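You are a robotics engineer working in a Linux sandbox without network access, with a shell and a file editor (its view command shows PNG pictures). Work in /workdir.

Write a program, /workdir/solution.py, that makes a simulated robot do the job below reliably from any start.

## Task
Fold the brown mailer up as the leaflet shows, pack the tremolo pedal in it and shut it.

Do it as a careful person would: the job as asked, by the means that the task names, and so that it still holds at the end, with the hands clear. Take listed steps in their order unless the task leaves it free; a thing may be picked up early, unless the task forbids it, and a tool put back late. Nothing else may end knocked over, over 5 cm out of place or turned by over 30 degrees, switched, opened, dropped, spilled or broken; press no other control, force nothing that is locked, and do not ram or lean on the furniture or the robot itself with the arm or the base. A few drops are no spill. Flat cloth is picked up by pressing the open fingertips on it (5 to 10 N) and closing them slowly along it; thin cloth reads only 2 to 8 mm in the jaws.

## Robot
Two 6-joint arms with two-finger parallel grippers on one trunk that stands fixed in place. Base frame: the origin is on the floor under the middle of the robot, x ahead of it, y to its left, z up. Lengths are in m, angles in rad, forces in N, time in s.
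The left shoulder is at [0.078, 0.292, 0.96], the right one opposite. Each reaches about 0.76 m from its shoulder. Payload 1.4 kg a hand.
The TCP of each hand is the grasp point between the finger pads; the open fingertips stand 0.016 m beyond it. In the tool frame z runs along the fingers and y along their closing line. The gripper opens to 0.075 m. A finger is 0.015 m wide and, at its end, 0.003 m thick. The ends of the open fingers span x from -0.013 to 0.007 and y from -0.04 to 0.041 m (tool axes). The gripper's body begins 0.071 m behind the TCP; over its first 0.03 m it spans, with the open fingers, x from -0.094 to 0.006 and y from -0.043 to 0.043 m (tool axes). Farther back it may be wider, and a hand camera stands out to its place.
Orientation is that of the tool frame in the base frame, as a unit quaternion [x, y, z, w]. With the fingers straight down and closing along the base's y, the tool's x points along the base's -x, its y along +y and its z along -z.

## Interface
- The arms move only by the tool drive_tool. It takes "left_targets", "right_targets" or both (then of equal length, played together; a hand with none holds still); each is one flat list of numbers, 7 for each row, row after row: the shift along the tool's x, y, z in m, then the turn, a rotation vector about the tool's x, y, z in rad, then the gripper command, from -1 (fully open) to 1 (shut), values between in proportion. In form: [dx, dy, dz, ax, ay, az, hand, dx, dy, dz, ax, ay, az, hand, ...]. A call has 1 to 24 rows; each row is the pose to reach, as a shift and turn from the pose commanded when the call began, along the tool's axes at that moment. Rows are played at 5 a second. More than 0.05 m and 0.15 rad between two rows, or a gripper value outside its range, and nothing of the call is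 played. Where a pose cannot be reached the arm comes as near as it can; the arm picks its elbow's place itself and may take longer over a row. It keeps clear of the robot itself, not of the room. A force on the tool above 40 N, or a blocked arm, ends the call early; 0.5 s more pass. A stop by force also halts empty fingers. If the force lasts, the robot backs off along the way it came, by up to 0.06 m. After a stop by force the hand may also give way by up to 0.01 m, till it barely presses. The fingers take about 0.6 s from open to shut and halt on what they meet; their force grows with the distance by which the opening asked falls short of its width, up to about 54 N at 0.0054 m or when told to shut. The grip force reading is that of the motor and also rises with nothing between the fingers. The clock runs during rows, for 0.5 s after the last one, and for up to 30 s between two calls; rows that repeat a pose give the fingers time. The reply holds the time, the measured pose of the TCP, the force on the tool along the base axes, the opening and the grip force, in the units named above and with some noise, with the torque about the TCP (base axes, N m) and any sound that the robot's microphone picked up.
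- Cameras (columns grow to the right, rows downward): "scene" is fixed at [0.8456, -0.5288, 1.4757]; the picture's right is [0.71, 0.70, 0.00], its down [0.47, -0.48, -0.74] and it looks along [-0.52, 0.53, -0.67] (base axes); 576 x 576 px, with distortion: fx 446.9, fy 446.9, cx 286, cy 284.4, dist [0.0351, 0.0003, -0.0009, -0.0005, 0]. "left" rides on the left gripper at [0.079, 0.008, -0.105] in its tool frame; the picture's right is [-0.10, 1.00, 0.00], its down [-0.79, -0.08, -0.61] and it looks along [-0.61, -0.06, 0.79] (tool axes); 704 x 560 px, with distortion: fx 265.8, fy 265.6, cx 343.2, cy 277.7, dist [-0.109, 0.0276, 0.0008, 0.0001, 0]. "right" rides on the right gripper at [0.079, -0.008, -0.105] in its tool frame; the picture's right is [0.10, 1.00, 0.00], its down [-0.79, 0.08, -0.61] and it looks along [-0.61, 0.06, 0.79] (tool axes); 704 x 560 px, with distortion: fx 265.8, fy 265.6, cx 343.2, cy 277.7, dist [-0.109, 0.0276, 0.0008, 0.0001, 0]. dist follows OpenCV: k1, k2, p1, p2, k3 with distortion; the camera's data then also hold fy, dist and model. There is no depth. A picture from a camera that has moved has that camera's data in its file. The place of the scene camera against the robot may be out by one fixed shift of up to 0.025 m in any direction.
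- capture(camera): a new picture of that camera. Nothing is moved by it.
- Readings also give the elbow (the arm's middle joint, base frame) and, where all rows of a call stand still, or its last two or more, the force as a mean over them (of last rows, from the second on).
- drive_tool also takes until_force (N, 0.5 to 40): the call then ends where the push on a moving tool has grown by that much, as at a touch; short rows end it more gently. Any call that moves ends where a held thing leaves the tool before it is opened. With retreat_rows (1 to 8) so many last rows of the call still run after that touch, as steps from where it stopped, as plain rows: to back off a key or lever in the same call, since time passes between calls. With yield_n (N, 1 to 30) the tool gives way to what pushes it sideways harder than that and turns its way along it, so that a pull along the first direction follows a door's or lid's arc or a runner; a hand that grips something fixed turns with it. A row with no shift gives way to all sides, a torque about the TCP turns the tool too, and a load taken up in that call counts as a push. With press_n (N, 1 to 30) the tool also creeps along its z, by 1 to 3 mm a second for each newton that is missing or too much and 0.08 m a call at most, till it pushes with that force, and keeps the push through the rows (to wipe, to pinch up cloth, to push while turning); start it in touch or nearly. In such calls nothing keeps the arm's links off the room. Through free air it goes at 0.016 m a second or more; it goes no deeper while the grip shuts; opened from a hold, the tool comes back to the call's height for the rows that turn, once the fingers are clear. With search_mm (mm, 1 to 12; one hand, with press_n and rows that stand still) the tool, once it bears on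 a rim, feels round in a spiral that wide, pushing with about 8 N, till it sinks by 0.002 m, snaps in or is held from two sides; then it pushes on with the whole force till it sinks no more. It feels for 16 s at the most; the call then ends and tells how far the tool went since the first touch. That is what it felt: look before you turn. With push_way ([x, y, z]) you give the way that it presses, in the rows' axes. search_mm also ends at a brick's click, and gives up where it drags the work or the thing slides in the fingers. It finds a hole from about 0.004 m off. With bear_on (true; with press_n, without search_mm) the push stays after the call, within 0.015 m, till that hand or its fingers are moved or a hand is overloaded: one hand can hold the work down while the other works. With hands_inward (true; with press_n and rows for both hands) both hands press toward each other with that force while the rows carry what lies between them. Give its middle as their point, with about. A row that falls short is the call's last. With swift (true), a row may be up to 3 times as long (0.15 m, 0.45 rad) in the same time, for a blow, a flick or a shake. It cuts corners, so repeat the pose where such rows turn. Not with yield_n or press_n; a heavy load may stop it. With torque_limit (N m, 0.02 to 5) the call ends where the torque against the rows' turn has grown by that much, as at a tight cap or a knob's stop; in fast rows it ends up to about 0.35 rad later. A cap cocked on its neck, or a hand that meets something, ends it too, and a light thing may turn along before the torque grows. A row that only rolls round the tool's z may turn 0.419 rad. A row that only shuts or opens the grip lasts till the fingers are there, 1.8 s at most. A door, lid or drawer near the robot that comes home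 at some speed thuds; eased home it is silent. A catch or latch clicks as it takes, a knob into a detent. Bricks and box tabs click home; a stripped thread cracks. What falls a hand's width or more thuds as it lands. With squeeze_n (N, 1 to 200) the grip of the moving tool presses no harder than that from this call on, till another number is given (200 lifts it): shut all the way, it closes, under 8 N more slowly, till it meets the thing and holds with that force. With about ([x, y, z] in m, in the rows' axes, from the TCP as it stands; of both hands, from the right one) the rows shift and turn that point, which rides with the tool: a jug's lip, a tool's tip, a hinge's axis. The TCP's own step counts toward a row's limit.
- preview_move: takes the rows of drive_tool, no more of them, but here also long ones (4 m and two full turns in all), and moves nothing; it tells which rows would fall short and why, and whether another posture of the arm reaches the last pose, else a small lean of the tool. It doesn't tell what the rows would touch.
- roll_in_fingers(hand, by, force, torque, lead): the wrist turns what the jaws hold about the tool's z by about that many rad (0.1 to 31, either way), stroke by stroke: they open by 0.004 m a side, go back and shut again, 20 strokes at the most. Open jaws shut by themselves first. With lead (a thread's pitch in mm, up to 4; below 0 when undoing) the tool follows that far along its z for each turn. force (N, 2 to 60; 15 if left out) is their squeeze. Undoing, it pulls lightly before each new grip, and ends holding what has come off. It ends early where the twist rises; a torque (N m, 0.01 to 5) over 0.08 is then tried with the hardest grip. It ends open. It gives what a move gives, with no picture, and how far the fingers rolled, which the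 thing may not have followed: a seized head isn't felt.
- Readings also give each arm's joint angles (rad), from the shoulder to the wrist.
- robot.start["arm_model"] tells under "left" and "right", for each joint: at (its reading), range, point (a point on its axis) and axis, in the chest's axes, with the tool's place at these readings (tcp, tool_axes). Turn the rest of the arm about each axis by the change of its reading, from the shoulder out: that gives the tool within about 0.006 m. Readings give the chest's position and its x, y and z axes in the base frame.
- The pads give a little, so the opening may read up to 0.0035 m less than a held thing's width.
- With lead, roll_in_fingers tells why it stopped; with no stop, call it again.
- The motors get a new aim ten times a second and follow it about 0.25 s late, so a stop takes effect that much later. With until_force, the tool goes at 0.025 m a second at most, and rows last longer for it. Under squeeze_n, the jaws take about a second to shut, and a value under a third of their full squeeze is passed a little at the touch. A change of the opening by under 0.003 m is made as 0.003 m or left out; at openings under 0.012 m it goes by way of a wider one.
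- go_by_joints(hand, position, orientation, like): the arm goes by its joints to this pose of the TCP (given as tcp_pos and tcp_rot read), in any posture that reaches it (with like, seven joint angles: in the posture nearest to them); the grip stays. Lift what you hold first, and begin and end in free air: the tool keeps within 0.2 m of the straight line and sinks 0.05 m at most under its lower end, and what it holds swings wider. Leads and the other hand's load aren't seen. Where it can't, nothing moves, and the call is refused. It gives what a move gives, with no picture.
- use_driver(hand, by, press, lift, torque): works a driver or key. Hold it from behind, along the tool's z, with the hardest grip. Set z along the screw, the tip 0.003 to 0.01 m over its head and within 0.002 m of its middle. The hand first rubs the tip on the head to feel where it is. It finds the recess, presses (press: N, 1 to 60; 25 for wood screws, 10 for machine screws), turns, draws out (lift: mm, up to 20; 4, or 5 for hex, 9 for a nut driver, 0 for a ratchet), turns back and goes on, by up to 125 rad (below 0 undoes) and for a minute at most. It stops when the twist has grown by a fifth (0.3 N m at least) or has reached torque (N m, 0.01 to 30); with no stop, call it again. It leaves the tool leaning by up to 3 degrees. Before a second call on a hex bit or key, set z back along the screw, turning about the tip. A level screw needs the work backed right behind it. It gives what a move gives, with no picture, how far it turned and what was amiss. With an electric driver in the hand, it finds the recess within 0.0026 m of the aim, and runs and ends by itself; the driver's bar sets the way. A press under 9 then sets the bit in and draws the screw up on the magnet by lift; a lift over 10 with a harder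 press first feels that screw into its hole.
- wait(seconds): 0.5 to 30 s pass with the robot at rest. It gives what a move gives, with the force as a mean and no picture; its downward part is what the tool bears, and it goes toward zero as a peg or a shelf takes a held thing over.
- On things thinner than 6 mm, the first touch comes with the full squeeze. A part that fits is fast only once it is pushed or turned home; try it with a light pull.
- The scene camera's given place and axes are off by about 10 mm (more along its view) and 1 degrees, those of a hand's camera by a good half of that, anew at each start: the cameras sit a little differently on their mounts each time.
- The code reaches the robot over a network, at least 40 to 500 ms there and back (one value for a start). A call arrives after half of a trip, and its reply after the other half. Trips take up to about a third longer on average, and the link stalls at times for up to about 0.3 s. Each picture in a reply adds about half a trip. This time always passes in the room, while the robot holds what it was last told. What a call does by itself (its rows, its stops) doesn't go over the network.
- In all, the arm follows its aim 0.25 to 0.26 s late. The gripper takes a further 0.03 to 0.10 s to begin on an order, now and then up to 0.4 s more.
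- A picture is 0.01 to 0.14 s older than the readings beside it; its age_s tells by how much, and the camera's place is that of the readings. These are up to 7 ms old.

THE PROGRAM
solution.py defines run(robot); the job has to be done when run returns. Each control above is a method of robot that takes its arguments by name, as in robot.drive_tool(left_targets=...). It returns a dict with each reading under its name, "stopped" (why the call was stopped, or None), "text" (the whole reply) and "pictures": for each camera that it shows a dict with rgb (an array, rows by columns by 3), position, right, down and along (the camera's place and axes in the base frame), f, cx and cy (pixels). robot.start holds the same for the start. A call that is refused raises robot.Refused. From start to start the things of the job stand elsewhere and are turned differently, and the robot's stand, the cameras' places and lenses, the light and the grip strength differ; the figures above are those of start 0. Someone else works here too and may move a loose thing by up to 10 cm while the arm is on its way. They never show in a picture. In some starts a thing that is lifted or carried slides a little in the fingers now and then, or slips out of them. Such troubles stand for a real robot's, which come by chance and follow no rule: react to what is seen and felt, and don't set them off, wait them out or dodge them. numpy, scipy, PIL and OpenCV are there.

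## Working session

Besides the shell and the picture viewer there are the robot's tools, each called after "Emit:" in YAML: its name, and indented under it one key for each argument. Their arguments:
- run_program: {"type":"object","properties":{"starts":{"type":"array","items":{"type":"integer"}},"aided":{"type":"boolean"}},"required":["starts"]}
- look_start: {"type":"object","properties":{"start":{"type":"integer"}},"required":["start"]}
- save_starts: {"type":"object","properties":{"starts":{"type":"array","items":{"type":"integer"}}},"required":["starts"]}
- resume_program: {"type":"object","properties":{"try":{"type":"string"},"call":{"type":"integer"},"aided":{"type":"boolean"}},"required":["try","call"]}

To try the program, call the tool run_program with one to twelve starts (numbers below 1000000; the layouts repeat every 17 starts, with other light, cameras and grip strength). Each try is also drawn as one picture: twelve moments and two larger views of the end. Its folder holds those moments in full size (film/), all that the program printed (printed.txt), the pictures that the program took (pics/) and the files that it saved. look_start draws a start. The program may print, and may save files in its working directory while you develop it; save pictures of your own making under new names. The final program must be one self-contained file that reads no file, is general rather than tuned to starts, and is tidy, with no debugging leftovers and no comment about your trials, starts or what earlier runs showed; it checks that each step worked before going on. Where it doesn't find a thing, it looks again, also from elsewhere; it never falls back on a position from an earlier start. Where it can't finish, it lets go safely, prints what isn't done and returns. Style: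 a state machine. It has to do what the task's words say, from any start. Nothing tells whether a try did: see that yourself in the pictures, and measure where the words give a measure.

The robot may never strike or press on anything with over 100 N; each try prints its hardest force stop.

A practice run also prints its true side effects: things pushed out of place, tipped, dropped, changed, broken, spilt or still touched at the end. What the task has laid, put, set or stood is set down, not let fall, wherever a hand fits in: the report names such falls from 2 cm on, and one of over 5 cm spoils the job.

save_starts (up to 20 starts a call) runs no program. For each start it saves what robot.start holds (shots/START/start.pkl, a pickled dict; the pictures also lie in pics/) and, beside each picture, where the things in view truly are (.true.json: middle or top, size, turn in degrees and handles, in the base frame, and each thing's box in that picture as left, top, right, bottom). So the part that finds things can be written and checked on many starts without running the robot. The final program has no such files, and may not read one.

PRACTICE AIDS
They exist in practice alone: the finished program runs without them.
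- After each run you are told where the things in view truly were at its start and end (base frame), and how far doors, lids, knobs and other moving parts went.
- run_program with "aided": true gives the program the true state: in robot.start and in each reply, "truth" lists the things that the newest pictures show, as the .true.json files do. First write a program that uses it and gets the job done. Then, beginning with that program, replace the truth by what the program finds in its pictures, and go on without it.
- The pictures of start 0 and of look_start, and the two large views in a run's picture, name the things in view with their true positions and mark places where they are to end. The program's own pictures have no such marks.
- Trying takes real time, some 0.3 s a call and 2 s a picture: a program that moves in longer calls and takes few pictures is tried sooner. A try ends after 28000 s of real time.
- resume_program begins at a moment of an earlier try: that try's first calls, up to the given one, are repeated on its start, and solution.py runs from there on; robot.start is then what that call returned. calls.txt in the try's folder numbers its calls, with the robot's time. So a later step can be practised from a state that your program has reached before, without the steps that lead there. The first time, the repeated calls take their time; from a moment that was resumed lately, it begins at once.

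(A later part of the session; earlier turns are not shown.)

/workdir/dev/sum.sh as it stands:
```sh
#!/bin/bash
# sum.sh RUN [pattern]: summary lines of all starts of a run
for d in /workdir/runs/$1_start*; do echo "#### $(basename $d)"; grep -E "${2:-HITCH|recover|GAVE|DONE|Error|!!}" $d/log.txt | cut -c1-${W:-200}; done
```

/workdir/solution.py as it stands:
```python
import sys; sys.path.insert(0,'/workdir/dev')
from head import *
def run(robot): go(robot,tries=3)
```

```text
truly, parts that move: brown mailer left front ear turns from 90 (shut) to 0 (open) degrees: -0 at the start, -30.2 to 163.5 on the way, 89.4 at the end; brown mailer left outer wall turns from 90 (shut) to 0 (open) degrees: -0 at the start, -0 to 90.6 on the way, 89.5 at the end; brown mailer front wall turns from 90 (shut) to 0 (open) degrees: 0 at the start, 0 to 147.4 on the way, 89.2 at the end; brown mailer left wall top turns from 90 (shut) to 0 (open) degrees: -0 at the start, -0.3 to 98.9 on the way, 84.8 at the end; brown mailer left inner wall turns from 90 (shut) to 0 (open) degrees: -0 at the start, -0 to 110.9 on the way, 94.5 at the end; brown mailer left back ear turns from 90 (shut) to 0 (open) degrees: 0 at the start, -39.6 to 168.1 on the way, 89.4 at the end; brown mailer back wall turns from 90 (shut) to 0 (open) degrees: -0 at the start, -0 to 149.7 on the way, 91.2 at the end; brown mailer right front ear turns from 90 (shut) to 0 (open) degrees: -0 at the start, -30.2 to 163.2 on the way, 89.4 at the end

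start 50: the program ran to its end; ended at 858 s after 379 calls; force stops 1, the hardest at 40 N; side effects: none; picture: runs/082_start50/film.png
truly, at the start (base frame, m): brown mailer middle [0.276, 0.076, 0.741], turned -28.0 degrees; tremolo pedal middle [0.587, -0.072, 0.756], turned -152.0 degrees; brown mailer inside top [0.278, 0.08, 0.743], turned -28.0 degrees; brown mailer right front ear middle [0.33, -0.036, 0.741], turned to -0.0 degrees (shut 90.0, open 0.0); brown mailer back wall middle [0.312, 0.143, 0.741], turned to -0.0 degrees (shut 90.0, open 0.0); brown mailer left back ear middle [0.223, 0.189, 0.741], turned to 0.0 degrees (shut 90.0, open 0.0); brown mailer lid middle [0.347, 0.208, 0.741], turned to -0.0 degrees (shut 90.0, open 0.0); brown mailer left lid wing middle [0.265, 0.252, 0.741], turned to 0.0 degrees (shut 90.0, open 0.0); brown mailer front wall middle [0.241, 0.01, 0.741], turned to 0.0 degrees (shut 90.0, open 0.0); brown mailer left outer wall middle [0.177, 0.129, 0.741], turned to -0.0 degrees (shut 90.0, open 0.0); brown mailer right wall top middle [0.404, 0.008, 0.741], turned to -0.0 degrees (shut 90.0, open 0.0); brown mailer right outer wall middle [0.376, 0.023, 0.741], turned to -0.0 degrees (shut 90.0, open 0.0); brown mailer tuck flap middle [0.38, 0.27, 0.741], turned to -0.0 degrees (shut 90.0, open 0.0); brown mailer right inner wall middle [0.432, -0.007, 0.741], turned to -0.0 degrees (shut 90.0, open 0.0); brown mailer right back ear middle [0.399, 0.095, 0.741], turned to 0.0 degrees (shut 90.0, open 0.0); brown mailer right lid wing middle [0.428, 0.164, 0.741], turned to 0.0 degrees (shut 90.0, open 0.0)
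truly, at the end (base frame, m): tremolo pedal middle [0.623, -0.175, 0.756], turned -168.0 degrees; brown mailer right wall top middle [0.422, -0.059, 0.8], turned to 82.5 degrees (shut 90.0, open 0.0); brown mailer left wall top middle [0.45, 0.099, 0.8], turned to 80.6 degrees (shut 90.0, open 0.0); brown mailer right outer wall middle [0.422, -0.062, 0.771], turned to 89.6 degrees (shut 90.0, open 0.0); brown mailer left outer wall middle [0.45, 0.102, 0.771], turned to 89.6 degrees (shut 90.0, open 0.0); brown mailer right inner wall middle [0.423, -0.055, 0.772], turned to 96.7 degrees (shut 90.0, open 0.0); brown mailer left inner wall middle [0.449, 0.095, 0.772], turned to 98.6 degrees (shut 90.0, open 0.0); brown mailer right lid wing middle [0.425, -0.051, 0.777], turned to 90.4 degrees (shut 90.0, open 0.0); brown mailer lid middle [0.436, 0.02, 0.798], turned to 91.2 degrees (shut 90.0, open 0.0); brown mailer back wall middle [0.481, 0.012, 0.771], turned to 91.3 degrees (shut 90.0, open 0.0); brown mailer tuck flap middle [0.393, 0.027, 0.77], turned to 88.4 degrees (shut 90.0, open 0.0); brown mailer front wall middle [0.39, 0.028, 0.77], turned to 89.1 degrees (shut 90.0, open 0.0); tremolo footswitch middle [0.596, -0.183, 0.778], slid to -0.0 (shut 0.0, open 0.003); mailer leaflet middle [0.637, 0.375, 0.873], turned -35.0 degrees; tremolo rate knob middle [0.648, -0.17, 0.777], turned to 140.0 degrees (shut 0.0, open 270.0); green mini plug middle [0.726, -0.097, 0.754], turned -45.0 degrees
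truly, parts that move: brown mailer right front ear turns from 90 (shut) to 0 (open) degrees: -0 at the start, -40.7 to 163.1 on the way, 89.4 at the end; brown mailer back wall turns from 90 (shut) to 0 (open) degrees: -0 at the start, -0 to 149.8 on the way, 91.3 at the end; brown mailer left back ear turns from 90 (shut) to 0 (open) degrees: 0 at the start, -40.1 to 168 on the way, 89.4 at the end; brown mailer lid turns from 90 (shut) to 0 (open) degrees: -0 at the start, -7.8 to 91.5 on the way, 91.2 at the end; brown mailer left lid wing turns from 90 (shut) to 0 (open) degrees: 0 at the start, -9.3 to 136.4 on the way, 90.2 at the end; brown mailer front wall turns from 90 (shut) to 0 (open) degrees: 0 at the start, 0 to 149.9 on the way, 89.1 at the end; brown mailer left outer wall turns from 90 (shut) to 0 (open) degrees: -0 at the start, -0.1 to 90.6 on the way, 89.6 at the end; brown mailer right wall top turns from 90 (shut) to 0 (open) degrees: -0 at the start, -0.6 to 97.5 on the way, 82.5 at the end
```

```bash
cd /workdir; W=170 dev/sum.sh 082 "HITCH|RECOV|GAVE|DONE|Error|FAILED|in box"
```

```text
#### 082_start34
!!!! HITCH front wall stopped in row 5 (left hand): the force on the tool passed its limit at 40 N (the readings are from after the stop); the commanded pose is now the m
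   in box False 0.00 true [201.0, -191.0, 16.0] (103, 0)
   in box True 0.43 true [-1.0, -2.0, 19.0] (175, 0)
!!!! HITCH lid the lid did not stay shut
!!!! HITCH lid the lid stands half open
!!!! HITCH lid the lid stands half open
GAVE UP
#### 082_start36
!!!! HITCH place blank the blank would not slide into place
   in box False 0.05 true [198.0, -197.0, 16.0] (102, 0)
   in box True 0.35 true [-1.0, 1.0, 19.0] (176, 0)
DONE
#### 082_start37
!!!! HITCH left side locked the side did not click home
   in box False 0.06 true [194.0, -201.0, 16.0] (101, 0)
   in box True 0.46 true [-2.0, 1.0, 19.0] (177, 0)
DONE
#### 082_start39
   in box False 0.07 true [184.0, -183.0, 16.0] (101, 0)
   in box True 0.36 true [-2.0, -1.0, 19.0] (174, 0)
DONE
#### 082_start41
   look#5 FAILED 189 0.35
!!!! HITCH back wall the mailer was not found
   look#6 FAILED 192 0.35
   look#7 FAILED 142 0.28
   look#8 FAILED 304 0.47
   look#9 FAILED 193 0.35
   look#10 FAILED 141 0.28
   look#11 FAILED 300 0.46
   look#12 FAILED 192 0.35
   look#13 FAILED 144 0.28
   look#14 FAILED 306 0.47
== NOT RECOVERED call 170 t=368 wall=1189 B54 lw17
GAVE UP
#### 082_start43
!!!! HITCH clear pedal the pedal is not in the hand
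!!!! HITCH front wall stopped in row 5 (left hand): the force on the tool passed its limit at 40 N (the readings are from after the stop); the commanded pose is now the m
   in box False 0.03 true [194.0, -201.0, 16.0] (-80, 0)
   in box True 0.46 true [-1.0, 0.0, 19.0] (-4, 0)
!!!! HITCH lid the lid did not stay shut
!!!! HITCH lid the lid stands half open
!!!! HITCH lid the lid stands half open
GAVE UP
#### 082_start44
!!!! HITCH clear pedal the pedal is not in the hand
!!!! HITCH left side locked the side did not click home
!!!! HITCH left side locked the side did not click home
!!!! HITCH left side locked the side did not click home
GAVE UP
#### 082_start46
!!!! HITCH place blank the blank would not slide into place
   in box False 0.01 true [192.0, -198.0, 16.0] (-79, 0)
   in box True 0.42 true [-1.0, -2.0, 19.0] (-6, 0)
DONE
#### 082_start47
   in box False 0.03 true [193.0, -196.0, 16.0] (-78, 0)
   in box True 0.51 true [1.0, -0.0, 19.0] (-3, 0)
DONE
#### 082_start48
   in box False 0.00 true [208.0, -167.0, 16.0] (148, 0)
!!!! HITCH pack pedal the pedal does not lie still
   in box False 0.01 true [208.0, -167.0, 16.0] (148, 0)
   in box True 0.46 true [-2.0, 1.0, 19.0] (175, 0)
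DONE
#### 082_start49
!!!! HITCH right side locked the side did not click home
   in box False 0.02 true [172.0, -185.0, 16.0] (163, 0)
!!!! HITCH pack pedal the pedal does not lie still
   in box False 0.04 true [172.0, -185.0, 16.0] (163, 0)
   in box True 0.42 true [-1.0, 0.0, 19.0] (177, 0)
DONE
#### 082_start50
!!!! HITCH left ears stopped in row 15 (right hand): the force on the tool passed its limit at 40 N (the readings are from after the stop); the commanded pose is now the 
   in box True 0.12 true [190.0, -198.0, 16.0] (-78, 0)
DONE
```

```bash
cd /workdir; ls; ls dev dev/src; wc -l dev/src/*.py; cat dev/sum.sh; cat dev/w.sh; ls runs | tail -15
```

```text
dev
pics
runs
shots
solution.py
start0
tmp
dev:
__pycache__
body.py
body2.py
clear.py
exp.py
fing.py
fit0.py
fit1.py
fit2.py
fk.sh
geo.py
harness.py
head.py
lib0.py
log.txt
model.py
mont.py
poses.py
scan.py
src
src_old1
src_old2
src_old3
sum.sh
texts.txt
top.py
top2.py
util.py
v.sh
w.sh

dev/src:
a_base.py
b_sight.py
b_teyes.py
c_handling.py
d_folding.py
e_job.py
  405 dev/src/a_base.py
  226 dev/src/b_sight.py
  180 dev/src/b_teyes.py
  122 dev/src/c_handling.py
  338 dev/src/d_folding.py
  234 dev/src/e_job.py
 1505 total
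#!/bin/bash
# sum.sh RUN [pattern]: summary lines of all starts of a run
for d in /workdir/runs/$1_start*; do echo "#### $(basename $d)"; grep -E "${2:-HITCH|recover|GAVE|DONE|Error|!!}" $d/log.txt | cut -c1-${W:-200}; done
#!/bin/bash
# w.sh : write solution.py from stdin with the dev header
(echo "import sys; sys.path.insert(0,'/workdir/dev')"; echo "from head import *"; cat) > /workdir/solution.py
080_start31
080_start33
081_start15
082_start34
082_start36
082_start37
082_start39
082_start41
082_start43
082_start44
082_start46
082_start47
082_start48
082_start49
082_start50
```

```bash
cd /workdir; cat dev/src/a_base.py dev/src/b_teyes.py
```

```text
import re
from collections import Counter
from contextlib import suppress
from dataclasses import dataclass
from itertools import product

import cv2
import numpy as np
from scipy.ndimage import map_coordinates
from scipy.optimize import least_squares
from scipy.spatial.transform import Rotation

LEFT, RIGHT = 1, -1
NAME = {LEFT: "left", RIGHT: "right"}
TABLE_Z = 740.0


class Hitch(Exception):
    """A step did not work, and may be tried again."""


# ---------------------------------------------------------------- poses

def rotation(vector):
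    return cv2.Rodrigues(np.asarray(vector, float))[0]


def rotation_vector(R):
    return Rotation.from_matrix(R).as_rotvec()


def rx(degrees):
    return rotation([np.radians(degrees), 0, 0])


def ry(degrees):
    return rotation([0, np.radians(degrees), 0])


def rz(degrees):
    return rotation([0, 0, np.radians(degrees)])


def pose(p=(0, 0, 0), R=np.eye(3)):
    T = np.eye(4)
    T[:3, :3], T[:3, 3] = R, p
    return T


def inverse(T):
    return pose(-T[:3, :3].T @ T[:3, 3], T[:3, :3].T)


def apply(T, points):
    return np.asarray(points, float) @ T[:3, :3].T + T[:3, 3]


def flat_pose(x, y, degrees):
    """A frame that lies on the table."""
    return pose([x, y, TABLE_Z], rz(degrees))


def heading(T):
    return np.degrees(np.arctan2(T[1, 0], T[0, 0]))


def nearest_rotation(R):
    u, _, vt = np.linalg.svd(R)
    return u @ vt


# ---------------------------------------------------------------- the mailer

CARD = 2.7
WALL_U, WALL_END, LID_END, TUCK_END = 46.4, 104.5, 194.0, 246.0
EAR_V, EAR_END, WING_V = 80.0, 123.0, 72.2
OUTER_V, TOP_V, INNER_V, SIDE_END = 83.3, 141.4, 148.0, 204.7
HEIGHT = WALL_END - WALL_U


@dataclass
class Panel:
    parent: object      # key of the panel that it hangs on
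    hinge: tuple        # a point of its crease, in the flat blank
    axis: tuple         # the axis about which it folds
    outline: np.ndarray


def make_panels():
    def whole(half):
        half = np.array(half, float)
        return np.vstack([half, half[::-1] * [1, -1]])

    notch = [(-WALL_END, 10.5), (-100.5, 9.7), (-97.1, 7.4), (-94.8, 4), (-94, 1)]
    tuck = [(TUCK_END, 48), (244.6, 55.5), (240.4, 62), (234.2, 66), (227, 67.5), (LID_END, 67.5)]
    ear = np.array([(50, EAR_V), (50, 120), (53, EAR_END), (86.3, EAR_END), (101.3, 98), (102, EAR_V)])
    wing = np.array([(107, WING_V), (110, 87), (117.6, 100), (130, 112), (145, 121.3), (169.2, 121.3),
                     (187.2, WING_V)])
    outer = np.array([(47.7, OUTER_V), (47.7, TOP_V), (-47.7, TOP_V), (-47.7, OUTER_V)])
    top = np.array([(43.5, TOP_V), (43.5, INNER_V), (-43.5, INNER_V), (-43.5, TOP_V)])
    inner = np.array([(43.5, INNER_V), (41, SIDE_END), (9, SIDE_END), (9, 207), (-9, 207), (-9, SIDE_END),
                      (-41, SIDE_END), (-43.5, INNER_V)])
    panels = {
        "base": Panel(None, (0, 0), (0, 0), whole([(WALL_U, OUTER_V), (-WALL_U, OUTER_V)])),
        "front": Panel("base", (-WALL_U, 0), (0, 1), whole([(-WALL_U, EAR_V), (-WALL_END, EAR_V)] + notch)),
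        "back": Panel("base", (WALL_U, 0), (0, -1), whole([(WALL_END, EAR_V), (WALL_U, EAR_V)])),
        "lid": Panel("back", (WALL_END, 0), (0, -1), whole([(LID_END, WING_V), (WALL_END, WING_V)])),
        "tuck": Panel("lid", (LID_END, 0), (0, -1), whole(tuck)),
    }
    for s in (LEFT, RIGHT):
        panels["front ear", s] = Panel("front", (0, s * EAR_V), (s, 0), ear * [-1, s])
        panels["back ear", s] = Panel("back", (0, s * EAR_V), (s, 0), ear * [1, s])
        panels["wing", s] = Panel("lid", (0, s * WING_V), (s, 0), wing * [1, s])
        panels["outer", s] = Panel("base", (0, s * OUTER_V), (s, 0), outer * [1, s])
        panels["top", s] = Panel(("outer", s), (0, s * TOP_V), (s, 0), top * [1, s])
        panels["inner", s] = Panel(("top", s), (0, s * INNER_V), (s, 0), inner * [1, s])
    return panels


PANELS = make_panels()
CREASES = [key for key, panel in PANELS.items() if panel.parent]


def panel_poses(angles):
    """For each panel, the motion that takes it from the flat blank to where these crease angles put it."""
    poses = {"base": np.eye(4)}
    for key, panel in PANELS.items():
        if panel.parent:
            R = rotation(np.radians(angles.get(key, 0.0)) * np.array([*panel.axis, 0]))
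            hinge = np.array([*panel.hinge, CARD / 2])
            poses[key] = poses[panel.parent] @ pose(hinge - R @ hinge, R)
    return poses


# ---------------------------------------------------------------- the arms

TIP = pose([1, 0, 16])      # midway between the fingertips, in the tool frame
OPEN = 75.0
COMPLIANCE = 1e-3 / np.array([240, 300, 250, 15, 13.5, 10])      # of the joints, rad per N mm
LINK_MASS = (1.47, 0.98, 0.47, 0.4, 0.7)
MOVING_JOINTS = [0, 1, 3, 4, 5, 6]
FINGER = ([(7, 3, 16), (-6, 3, 16), (-40, 11, -20), (10, 11, -20)],
          [(-40, 11, -20), (10, 11, -20), (15, 23, -55), (-90, 23, -55), (-90, 20, -46)])      # x, thickness, z


@dataclass
class Row:
    commanded: np.ndarray   # the pose that the arm is told
    goal: np.ndarray        # the pose that the fingertips are to take by it
    width: float
    force: np.ndarray       # what they are to exert
    contact: np.ndarray     # and where, in their own frame


class Arm:
    """Kinematics of one arm, with the corrections that take its readings to where it truly is."""

    def __init__(self, start, side):
        self.name = NAME[side]
        model = start["arm_model"][self.name]
        chest = pose(np.array(start["chest position"]) * 1000, nearest_rotation(np.array(start["chest axes"]).T))
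        self.home = np.array(model["at"])[MOVING_JOINTS]
        self.limits = np.array(model["range"])[MOVING_JOINTS]
        self.points = apply(chest, np.array(model["point"])[MOVING_JOINTS] * 1000)
        axes = np.array(model["axis"])[MOVING_JOINTS] @ chest[:3, :3].T
        self.axes = axes / np.linalg.norm(axes, axis=1)[:, None]
        self.tool = chest @ pose(np.array(model["tcp"]) * 1000, nearest_rotation(np.array(model["tool_axes"]).T))
        self.offset, self.sag = np.zeros(6), np.zeros(6)
        self.stand = np.eye(4)
        self.read(start)
        self.mount = inverse(self.reading) @ camera_place(start["pictures"][self.name])
        self.stay(OPEN)

    def read(self, reply):
        self.reading = pose(np.array(reply[self.name + "_tcp_pos"]) * 1000,
                            Rotation.from_quat(reply[self.name + "_tcp_rot"]).as_matrix())
        self.q = self.solve(self.reading, np.array(reply[self.name + "_joint angles"])[MOVING_JOINTS])[0]
        self.felt = np.array(reply[self.name + "_wrist_force"])
        self.opening = reply[self.name + "_width"] * 1000

    def stay(self, width=None):
        """Take the measured pose as the commanded one."""
        self.commanded = self.reading
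        self.row = Row(self.reading, self.tip(), self.row.width if width is None else width, np.zeros(3), np.zeros(3))

    def chain(self, q):
        T, points, axes = np.eye(4), [], []
        for point, axis, angle in zip(self.points, self.axes, q - self.home):
            points.append(apply(T, point))
            axes.append(T[:3, :3] @ axis)
            R = rotation(axis * angle)
            T = T @ pose(point - R @ point, R)
        return T @ self.tool, np.array(points), np.array(axes)

    def solve(self, target, q):
        """Joint angles near q for a pose of the tool, and the miss in mm that remains."""
        q = np.array(q, float)
        for _ in range(40):
            T, points, axes = self.chain(q)
            miss = np.r_[target[:3, 3] - T[:3, 3], 200 * rotation_vector(target[:3, :3] @ T[:3, :3].T)]
            if np.abs(miss).max() < 0.01:
                break
            J = np.vstack([np.cross(axes, T[:3, 3] - points).T, 200 * axes.T])
            step = np.linalg.solve(J.T @ J + 10 * np.eye(6), J.T @ miss)
            q += step * min(1, 0.4 / np.abs(step).max())
        return q, np.linalg.norm(miss)

    def weight_torques(self, q):
        T, points, axes = self.chain(q)
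        centres = [*((points[1:4] + points[2:5]) / 2), points[5], apply(T, [-40, 0, -110])]
        torques = np.zeros(6)
        for link, (centre, mass) in enumerate(zip(centres, LINK_MASS), 2):
            torques[:link] += np.sum(np.cross(centre - points[:link], [0, 0, -9.81e-3 * mass]) * axes[:link], 1)
        return torques

    def true_tool(self, q, torques=None):
        torques = self.weight_torques(q) if torques is None else torques
        return self.stand @ self.chain(q + self.offset + self.sag * torques)[0]

    def tip(self):
        return self.true_tool(self.q) @ TIP

    def lag(self):
        """The way from where the fingertips are to where they should be."""
        return self.row.goal[:3, 3] - self.tip()[:3, 3]

    def follows(self):
        return np.linalg.norm(self.lag()) < 14

    def joints_for(self, tip, q, force=np.zeros(3), contact=np.zeros(3)):
        """The joint angles to ask for so that the fingertips are at tip and push with force at contact."""
        q, miss = self.solve(inverse(self.stand) @ tip @ inverse(TIP), q)
        T, points, axes = self.chain(q)
        strain = COMPLIANCE * (np.cross(axes, apply(T @ TIP, contact) - points) @ force)
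        return q - self.offset - self.sag * self.weight_torques(q) + strain, miss

    def parts(self):
        """Points round each convex part of the arm."""
        T = self.true_tool(self.q)
        parts = [[(x, y, z) for x in (-94, 12) for y in (-63, 63) for z in (-55, -85)]]
        for sign in (-1, 1):
            parts += [[(x, sign * (self.opening / 2 + y * thickness), z) for x, thickness, z in piece for y in (0, 1)]
                      for piece in FINGER]
        parts = [apply(T, part) for part in parts]
        _, points, axes = self.chain(self.q + self.offset)
        centres = [apply(T, [-44, 0, -100])]
        for point, axis in zip(points[4:0:-1], axes[4:0:-1]):
            centres.append(point + axis * ((centres[-1] - point) @ axis))
        rods = [(a, b, 38) for a, b in zip(centres, centres[1:])]
        rods += [(centres[1] - 70 * axes[4], centres[1] + 70 * axes[4], 28), (*apply(T, [(0, 0, -130), (90, 0, -118)]), 14)]
        cube = np.array([(x, y, z) for x in (-1, 1) for y in (-1, 1) for z in (-1, 1)])
        return parts + [np.r_[a + size * cube, b + size * cube] for a, b, size in rods]

    def room_at(self, tip):
        """How far the tightest joint is from its end with the fingertips at that pose, in degrees."""
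        q, miss = self.joints_for(tip, self.home)
        return np.degrees(np.minimum(q - self.limits[:, 0], self.limits[:, 1] - q).min()) - miss


def tilt(out=0, back=0, yaw=0, turn=0):
    """A hand's orientation: fingers down, turned by yaw, leant toward +u (back), then toward -v (out), turned again."""
    return rz(turn) @ rx(out) @ ry(back) @ rz(yaw) @ np.diag([-1.0, 1, -1])


@dataclass
class Way:
    """A waypoint in the mailer's frame. What is left out stays as it is."""
    p: object = None        # where the working point of the fingers goes
    R: object = None
    width: float = None
    force: object = None    # what the fingers are to exert there
    finger: int = 0         # the working point is on the tip of this finger (along the tool's y), 0: between them
    x: float = 0.0          # and this far along the tip


class Body:
    """Moves the hands in the mailer's frame. Moves are written for its right side and mirrored for the left."""

    def __init__(self, robot):
        self.robot = robot
        self.arms = {side: Arm(robot.start, side) for side in (LEFT, RIGHT)}
        self.box = np.eye(4)
        self.side = RIGHT
        self.clicked = False
        self.adrift = False     # whether a stop has left the commanded poses uncertain

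    @property
    def work(self):
        return self.arms[self.side]

    @property
    def hold(self):
        return self.arms[-self.side]

    def mirrored(self, T):
        flip = np.diag([1.0, -self.side, 1, 1])
        return flip @ T @ flip

    def to_world(self, T):
        return self.box @ self.mirrored(T)

    def to_box(self, T):
        return self.mirrored(inverse(self.box) @ T)

    def box_vector(self, vector):
        return self.box[:3, :3].T @ vector * [1, -self.side, 1]

    def where(self, arm, finger=0, x=0.0):
        return apply(self.to_box(arm.tip()), [x, finger * arm.row.width / 2, 0])

    def call(self, name, **arguments):
        reply = getattr(self.robot, name)(**arguments)
        for arm in self.arms.values():
            if arm.name + "_tcp_pos" in reply:
                arm.read(reply)
        return reply

    def plan(self, arm, ways, step, turn):
        """The rows that take an arm through the waypoints."""
        rows, q, last = [], arm.q, arm.row
        mirror = np.array([1, -self.side, 1])
        for way in ways:
            T, force = self.to_box(last.goal), self.box_vector(last.force)
            R, width, push = (new if new is not None else old for new, old in
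                              ((way.R, T[:3, :3]), (way.width, last.width), (way.force, force)))
            start = apply(T, [way.x, way.finger * last.width / 2, 0])
            shift = np.zeros(3) if way.p is None else np.array(way.p, float) - start
            spin = rotation_vector(T[:3, :3].T @ R)
            contact = last.contact if way.p is None else np.array([way.x, way.finger * width / 2, 0]) * mirror
            count = int(np.ceil(max(np.linalg.norm(shift) / step, np.degrees(np.linalg.norm(spin)) / turn,
                                    np.linalg.norm(push - force) / 3,
                                    np.linalg.norm(contact - last.contact) * np.linalg.norm(force) / 250,
                                    abs(width - last.width) / (8 if way.finger else 25), 0.5)))
            for t in np.arange(1, count + 1) / count:
                opening = last.width + t * (width - last.width)
                R_t = T[:3, :3] @ rotation(t * spin)
                goal = self.to_world(pose(start + t * shift - R_t @ [way.x, way.finger * opening / 2, 0], R_t))
                row = Row(None, goal, opening, self.box[:3, :3] @ ((force + t * (push - force)) * mirror),
                          last.contact + t * (contact - last.contact))
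                q, _ = arm.joints_for(goal, q, row.force, row.contact)
                row.commanded = arm.chain(q)[0]
                rows.append(row)
            last = rows[-1]
        return rows

    def move(self, work=(), hold=(), step=25.0, turn=7.0, settle=0, **options):
        """Play waypoints for either hand or both."""
        plans = {arm: self.plan(arm, ways, step, turn) for arm, ways in ((self.work, work), (self.hold, hold)) if ways}
        steps = [{arm: rows[min(k, len(rows) - 1)] for arm, rows in plans.items()}
                 for k in range(max(map(len, plans.values())) + settle)]
        while steps:
            targets, done = first_call(steps)
            reply = self.call("drive_tool", **options,
                              **{arm.name + "_targets": numbers(arm, rows) for arm, rows in targets.items()})
            self.clicked |= "click" in reply["text"]
            trouble = reply["stopped"] or re.search(".*out of reach.*|$", reply["text"])[0]
            self.adrift |= bool(trouble)
            if "left the tool" in trouble:
                steps = steps[done[int(re.search(r"in row (\d+)", reply["text"])[1]) - 1] - 1:]
                for arm in self.arms.values():
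                    arm.commanded = arm.reading
                steps = [{**{arm: arm.row for arm in self.arms.values()}, **step} for step in steps]
            elif trouble:
                for arm in self.arms.values() if reply["stopped"] else targets:
                    arm.stay()
                raise Hitch(trouble)
            else:
                for arm, row in steps[done[-1] - 1].items():
                    arm.row, arm.commanded = row, row.commanded
                steps = steps[done[-1]:]

    def reset_commands(self):
        """With the hands in free air, tell the arms outright the poses that their moves are reckoned from."""
        for arm in self.arms.values():
            T = arm.commanded
            self.call("go_by_joints", hand=arm.name, position=(T[:3, 3] / 1000).tolist(),
                      orientation=Rotation.from_matrix(T[:3, :3]).as_quat().tolist(), like=np.insert(arm.q, 2, 0).tolist())
        self.adrift = False


def first_call(steps):
    """As many of the steps as fit into one call, cut into short enough rows; and the step that each row is of."""
    last = {arm: arm.commanded for arm in steps[0]}
    rows, done = {arm: [] for arm in last}, []
    for number, step in enumerate(steps, 1):
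        changes = {arm: inverse(last[arm]) @ row.commanded for arm, row in step.items()}
        count = 1 + int(max(max(np.linalg.norm(T[:3, 3]) / 45, np.linalg.norm(rotation_vector(T[:3, :3])) / 0.14)
                            for T in changes.values()))
        if len(done) + count > 24:
            break
        for arm, T in changes.items():
            rows[arm] += [(last[arm] @ pose(t * T[:3, 3], rotation(t * rotation_vector(T[:3, :3]))), step[arm].width)
                          for t in np.arange(1, count + 1) / count]
            last[arm] = step[arm].commanded
        done += [number] * count
    if not done:
        raise Hitch("a pose lies too far from the one before it")
    return rows, done


def numbers(arm, rows):
    """Poses and openings in the form that drive_tool takes."""
    changes = [(inverse(arm.commanded) @ T, width) for T, width in rows]
    return [float(n) for T, width in changes
            for n in (*T[:3, 3] / 1000, *rotation_vector(T[:3, :3]), 1 - 2 * width / OPEN)]
# ---------------------------------------------------------------- keeping track of the mailer and the pedal

TABLE = flat_pose(0, 0, 0)
FLAT_PLACE = flat_pose(390, 55, 9)     # where both hands reach all parts of the flat blank
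VIEWS = [((0, -170, 130), tilt(15)), ((-10, -135, 95), tilt(52)), ((-50, -135, 100), tilt(30, -32, 20)),
         ((-50, -130, 100), tilt(5, -25, 70)), ((-30, -135, 95), tilt(38, -10, 100, -15)),
         ((-20, -140, 110), tilt(42, 0, 145, -40)), ((50, -135, 115), tilt(12, -5, 130)),
         ((20, -135, 120), tilt(10, 0, 80)), ((30, -140, 110), tilt(35, 8, 25))]
LOOKOUTS = [((0, -175, 115), tilt(12)), ((-30, -170, 120), tilt(38, 0, 90)), ((0, -200, 200), tilt(15, -10))]
PEDAL_VIEWS = [(500, -140, 190), (430, -230, 170), (520, -230, 190), (450, -60, 240)]
PLACE_SPREAD = {"x": 8, "y": 8, "turn": 3}


def gap(A, B):
    """How far two frames on the table are apart, in mm and in degrees."""
    T = inverse(A) @ B
    return np.hypot(*T[:2, 3]), abs(heading(T))


def near(A, B, distance, turn):
    return np.all(np.array(gap(A, B)) < (distance, turn))


def best_of(sightings):
    return max(sightings, key=lambda sighting: sighting.hits * sighting.share)


class Eyes(Body):
    """Calibrates arms and cameras on the flat blank, and keeps track of the mailer and the pedal."""

    def __init__(self, robot):
        super().__init__(robot)
        self.scene_place = camera_place(robot.start["pictures"]["scene"])
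        self.given = [arm.mount for arm in self.arms.values()] + [self.scene_place]
        self.mailer = {**pose_state(FLAT_PLACE), **dict.fromkeys(CREASES, 0.0)}
        self.locked = set()     # creases that can't move any more
        self.expected = {}      # the angles of those that have been worked on since the last look, if all went well
        self.calibrated = False
        self.pedal = {"x": 540, "y": -100, "turn": 0}

    def picture(self, arm=None, play=(1.0, 0.25)):
        """A picture by that hand's camera, or else by the scene camera."""
        name = arm.name if arm else "scene"
        data = self.call("capture", camera=name)["pictures"][name]
        return Picture(data, arm.true_tool(arm.q) @ arm.mount if arm else self.scene_place, play,
                       [part for each in self.arms.values() for part in each.parts()])

    def take_view(self, p, R):
        """Take the working hand to this pose, and the other to its mirror image."""
        flip = np.diag([1, -1, 1])
        self.move([Way(p, R, 0)], [Way(flip @ p, flip @ R @ flip, 0)], step=35, turn=7.5, settle=2)

    def register(self, picture, state):
        """Find the flat blank in one picture, and the camera's place against it."""
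        def refine(guess):
            guess = climb(merit_of([picture], MAILER, guess), guess, {"x": 16, "y": 16, "turn": 6})
            return fit([picture], MAILER, guess, {})

        sighting = refine(state)
        if not sighting.good(120, 0.8):
            sighting = best_of([sighting, *map(refine, sweep([picture], MAILER, state, 195, range(0, 360, 15))[:4])])
        return sighting if sighting.good(100, 0.75) else None

    def calibrate(self, views):
        """Look at the flat blank from several poses, and work out how arms and cameras differ from their readings."""
        self.box, self.side = FLAT_PLACE, RIGHT
        seen = []
        for p, R in views:
            self.take_view(p, R)
            for arm in [*self.arms.values(), None][:3 if all(view[0] for view in seen) else 2]:
                sighting = self.register(self.picture(arm, (15, 3)), self.mailer)
                if sighting:
                    self.mailer = sighting.state
                    noise = sighting.covariance + np.diag(np.repeat([0.6, 0.003], 3) ** 2)
                    seen.append((arm, arm and arm.q, inverse(state_pose(sighting.state)) @ sighting.places[0],
                                 np.linalg.inv(np.linalg.cholesky(noise))))
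        if min(sum(view[0] is arm for view in seen) for arm in self.arms.values()) < 0.6 * len(views):
            raise Hitch("the flat mailer was not seen well enough")
        self.adjust(seen)

    def adjust(self, seen):
        """Fit the corrections of arms and cameras, and the blank's place, to these views of it."""
        arm_scales = np.r_[[0.04] * 6, 0, 0.001, 0.003, 0.005, 0.005, 0.002, 3, 3, 3, 6, 6, 12, 0.01, 0.01, 0.01]
        scales = np.r_[arm_scales, arm_scales, 15, 15, 20, 0.02, 0.02, 0.02, 200, 200, 50]
        start, loads = self.mailer, [arm and arm.weight_torques(q) for arm, q, _, _ in seen]

        def misfits(x):
            x = x * scales
            for arm, mount, own in zip(self.arms.values(), self.given, x[:42].reshape(2, -1)):
                arm.offset, arm.sag, arm.stand, arm.mount = own[:6], own[6:12], pose(own[12:15]), nudged(mount, own[15:])
            self.scene_place = nudged(self.given[2], x[42:48])
            self.mailer = {**start, **{key: start[key] + change for key, change in zip(PLACE_SPREAD, x[48:])}}
            result = []
            for (arm, q, place, weight), load in zip(seen, loads):
                camera = arm.true_tool(q, load) @ arm.mount if arm else self.scene_place
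                T = inverse(state_pose(self.mailer) @ place) @ camera
                result.append(weight @ np.r_[T[:3, 3], rotation_vector(T[:3, :3])])
            return np.array(result)

        def softened(x):
            misfit = misfits(x)
            return np.r_[(misfit / (1 + np.sum(misfit ** 2, 1, keepdims=True) / 20) ** 0.25).ravel(), x]

        misfit = np.linalg.norm(misfits(least_squares(softened, np.zeros(len(scales)), max_nfev=6).x), axis=1)
        for arm in self.arms.values():
            arm.stay()
        self.box = state_pose(self.mailer)
        if np.mean(misfit > 7) > 0.12:
            raise Hitch("the views of the mailer don't agree")
        self.calibrated = True

    def look(self):
        """Measure the mailer's place and creases."""
        before, expected = self.mailer, self.expected
        guesses = [{**before, **{key: before[key] + part * (angle - before[key]) for key, angle in expected.items()}}
                   for part in ((1, 0.5, 0) if expected else (1,))]

        def measure(guesses):
            merit = merit_of(pictures, MAILER, guesses[0])
            states = [climb(merit, guess, {**PLACE_SPREAD, **dict.fromkeys(expected, 12)}) for guess in guesses]
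            state = max(states, key=lambda state: merit(state) + 0.008 * (state is states[0]))
            return fit(pictures, MAILER, state, {**PLACE_SPREAD, **{key: 8 if key in expected else 2.5
                                                                    for key in CREASES if key not in self.locked}})

        free = [arm for arm in self.arms.values() if not arm.row.force.any()]
        pictures = [self.picture(arm) for arm in [*free, None][:2]]
        sighting = measure(guesses)
        if not sighting.good(100, 0.8):
            pictures += [self.picture()] if len(free) == 2 else []
            sighting = measure(guesses + [state for guess in guesses
                                          for state in sweep(pictures, MAILER, guess, 135, range(-90, 91, 15))[:2]])
        if not sighting.good(80, 0.6):
            raise Hitch("the mailer was not found")
        self.mailer, self.box, self.expected = sighting.state, state_pose(sighting.state), {}

    def station(self):
        """The mailer's frame, or the place that is meant for it if it lies far from there."""
        frame = state_pose(self.mailer)
        return frame if near(frame, FLAT_PLACE, 80, 20) else FLAT_PLACE

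    def look_around(self):
        """Look for the mailer with both hands, from one place after another."""
        for p, R in LOOKOUTS:
            self.box = self.station()
            self.take_view(p, R)
            with suppress(Hitch):
                return self.look()
        raise Hitch("the mailer was not found")

    def spot_pedal(self):
        """A picture by the right hand's camera if it shows the pedal on the table, whose place is then noted."""
        pictures = [self.picture(self.arms[RIGHT], (2.0, 0.4))]
        merit = merit_of(pictures, PEDAL, self.pedal)
        sightings = [fit(pictures, PEDAL, climb(merit, guess, {"x": 8, "y": 8, "turn": 10}), PLACE_SPREAD)
                     for guess in (self.pedal, *sweep(pictures, PEDAL, self.pedal, 240, range(0, 180, 20))[:4])]
        states = [sighting.state for sighting in sightings
                  if sighting.good(40, 0.5) and merit_of(pictures, PEDAL, sighting.state)(sighting.state) > 0.2]
        if states:
            self.pedal = max(states, key=merit)
            return pictures[0]

    def find_pedal(self):
        """Look for the pedal from one place after another; gives the picture that shows it."""
        self.box, self.side = TABLE, RIGHT
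        for p in PEDAL_VIEWS:
            self.move([Way(p, tilt(5, -15), 0)], settle=1)
            picture = self.spot_pedal()
            if picture:
                return picture
        raise Hitch("the pedal was not found")

    def pedal_in_box(self):
        """Look into the box with the right hand's camera."""
        self.box, self.side = state_pose(self.mailer), RIGHT
        self.move([Way([-15, -75, 135], tilt(20, 0, 90))], settle=1)
        picture = self.picture(self.work)
        top = [(u, v, 35) for u in range(-36, 37, 4) for v in range(-70, 71, 4)]
        seen = np.mean(picture.sample(PEDAL, picture.project(apply(self.box, top))) > 0.3)
        self.move([Way([-20, -170, 120], tilt(32, 0, 90))], settle=1)
        return seen > 0.08
```

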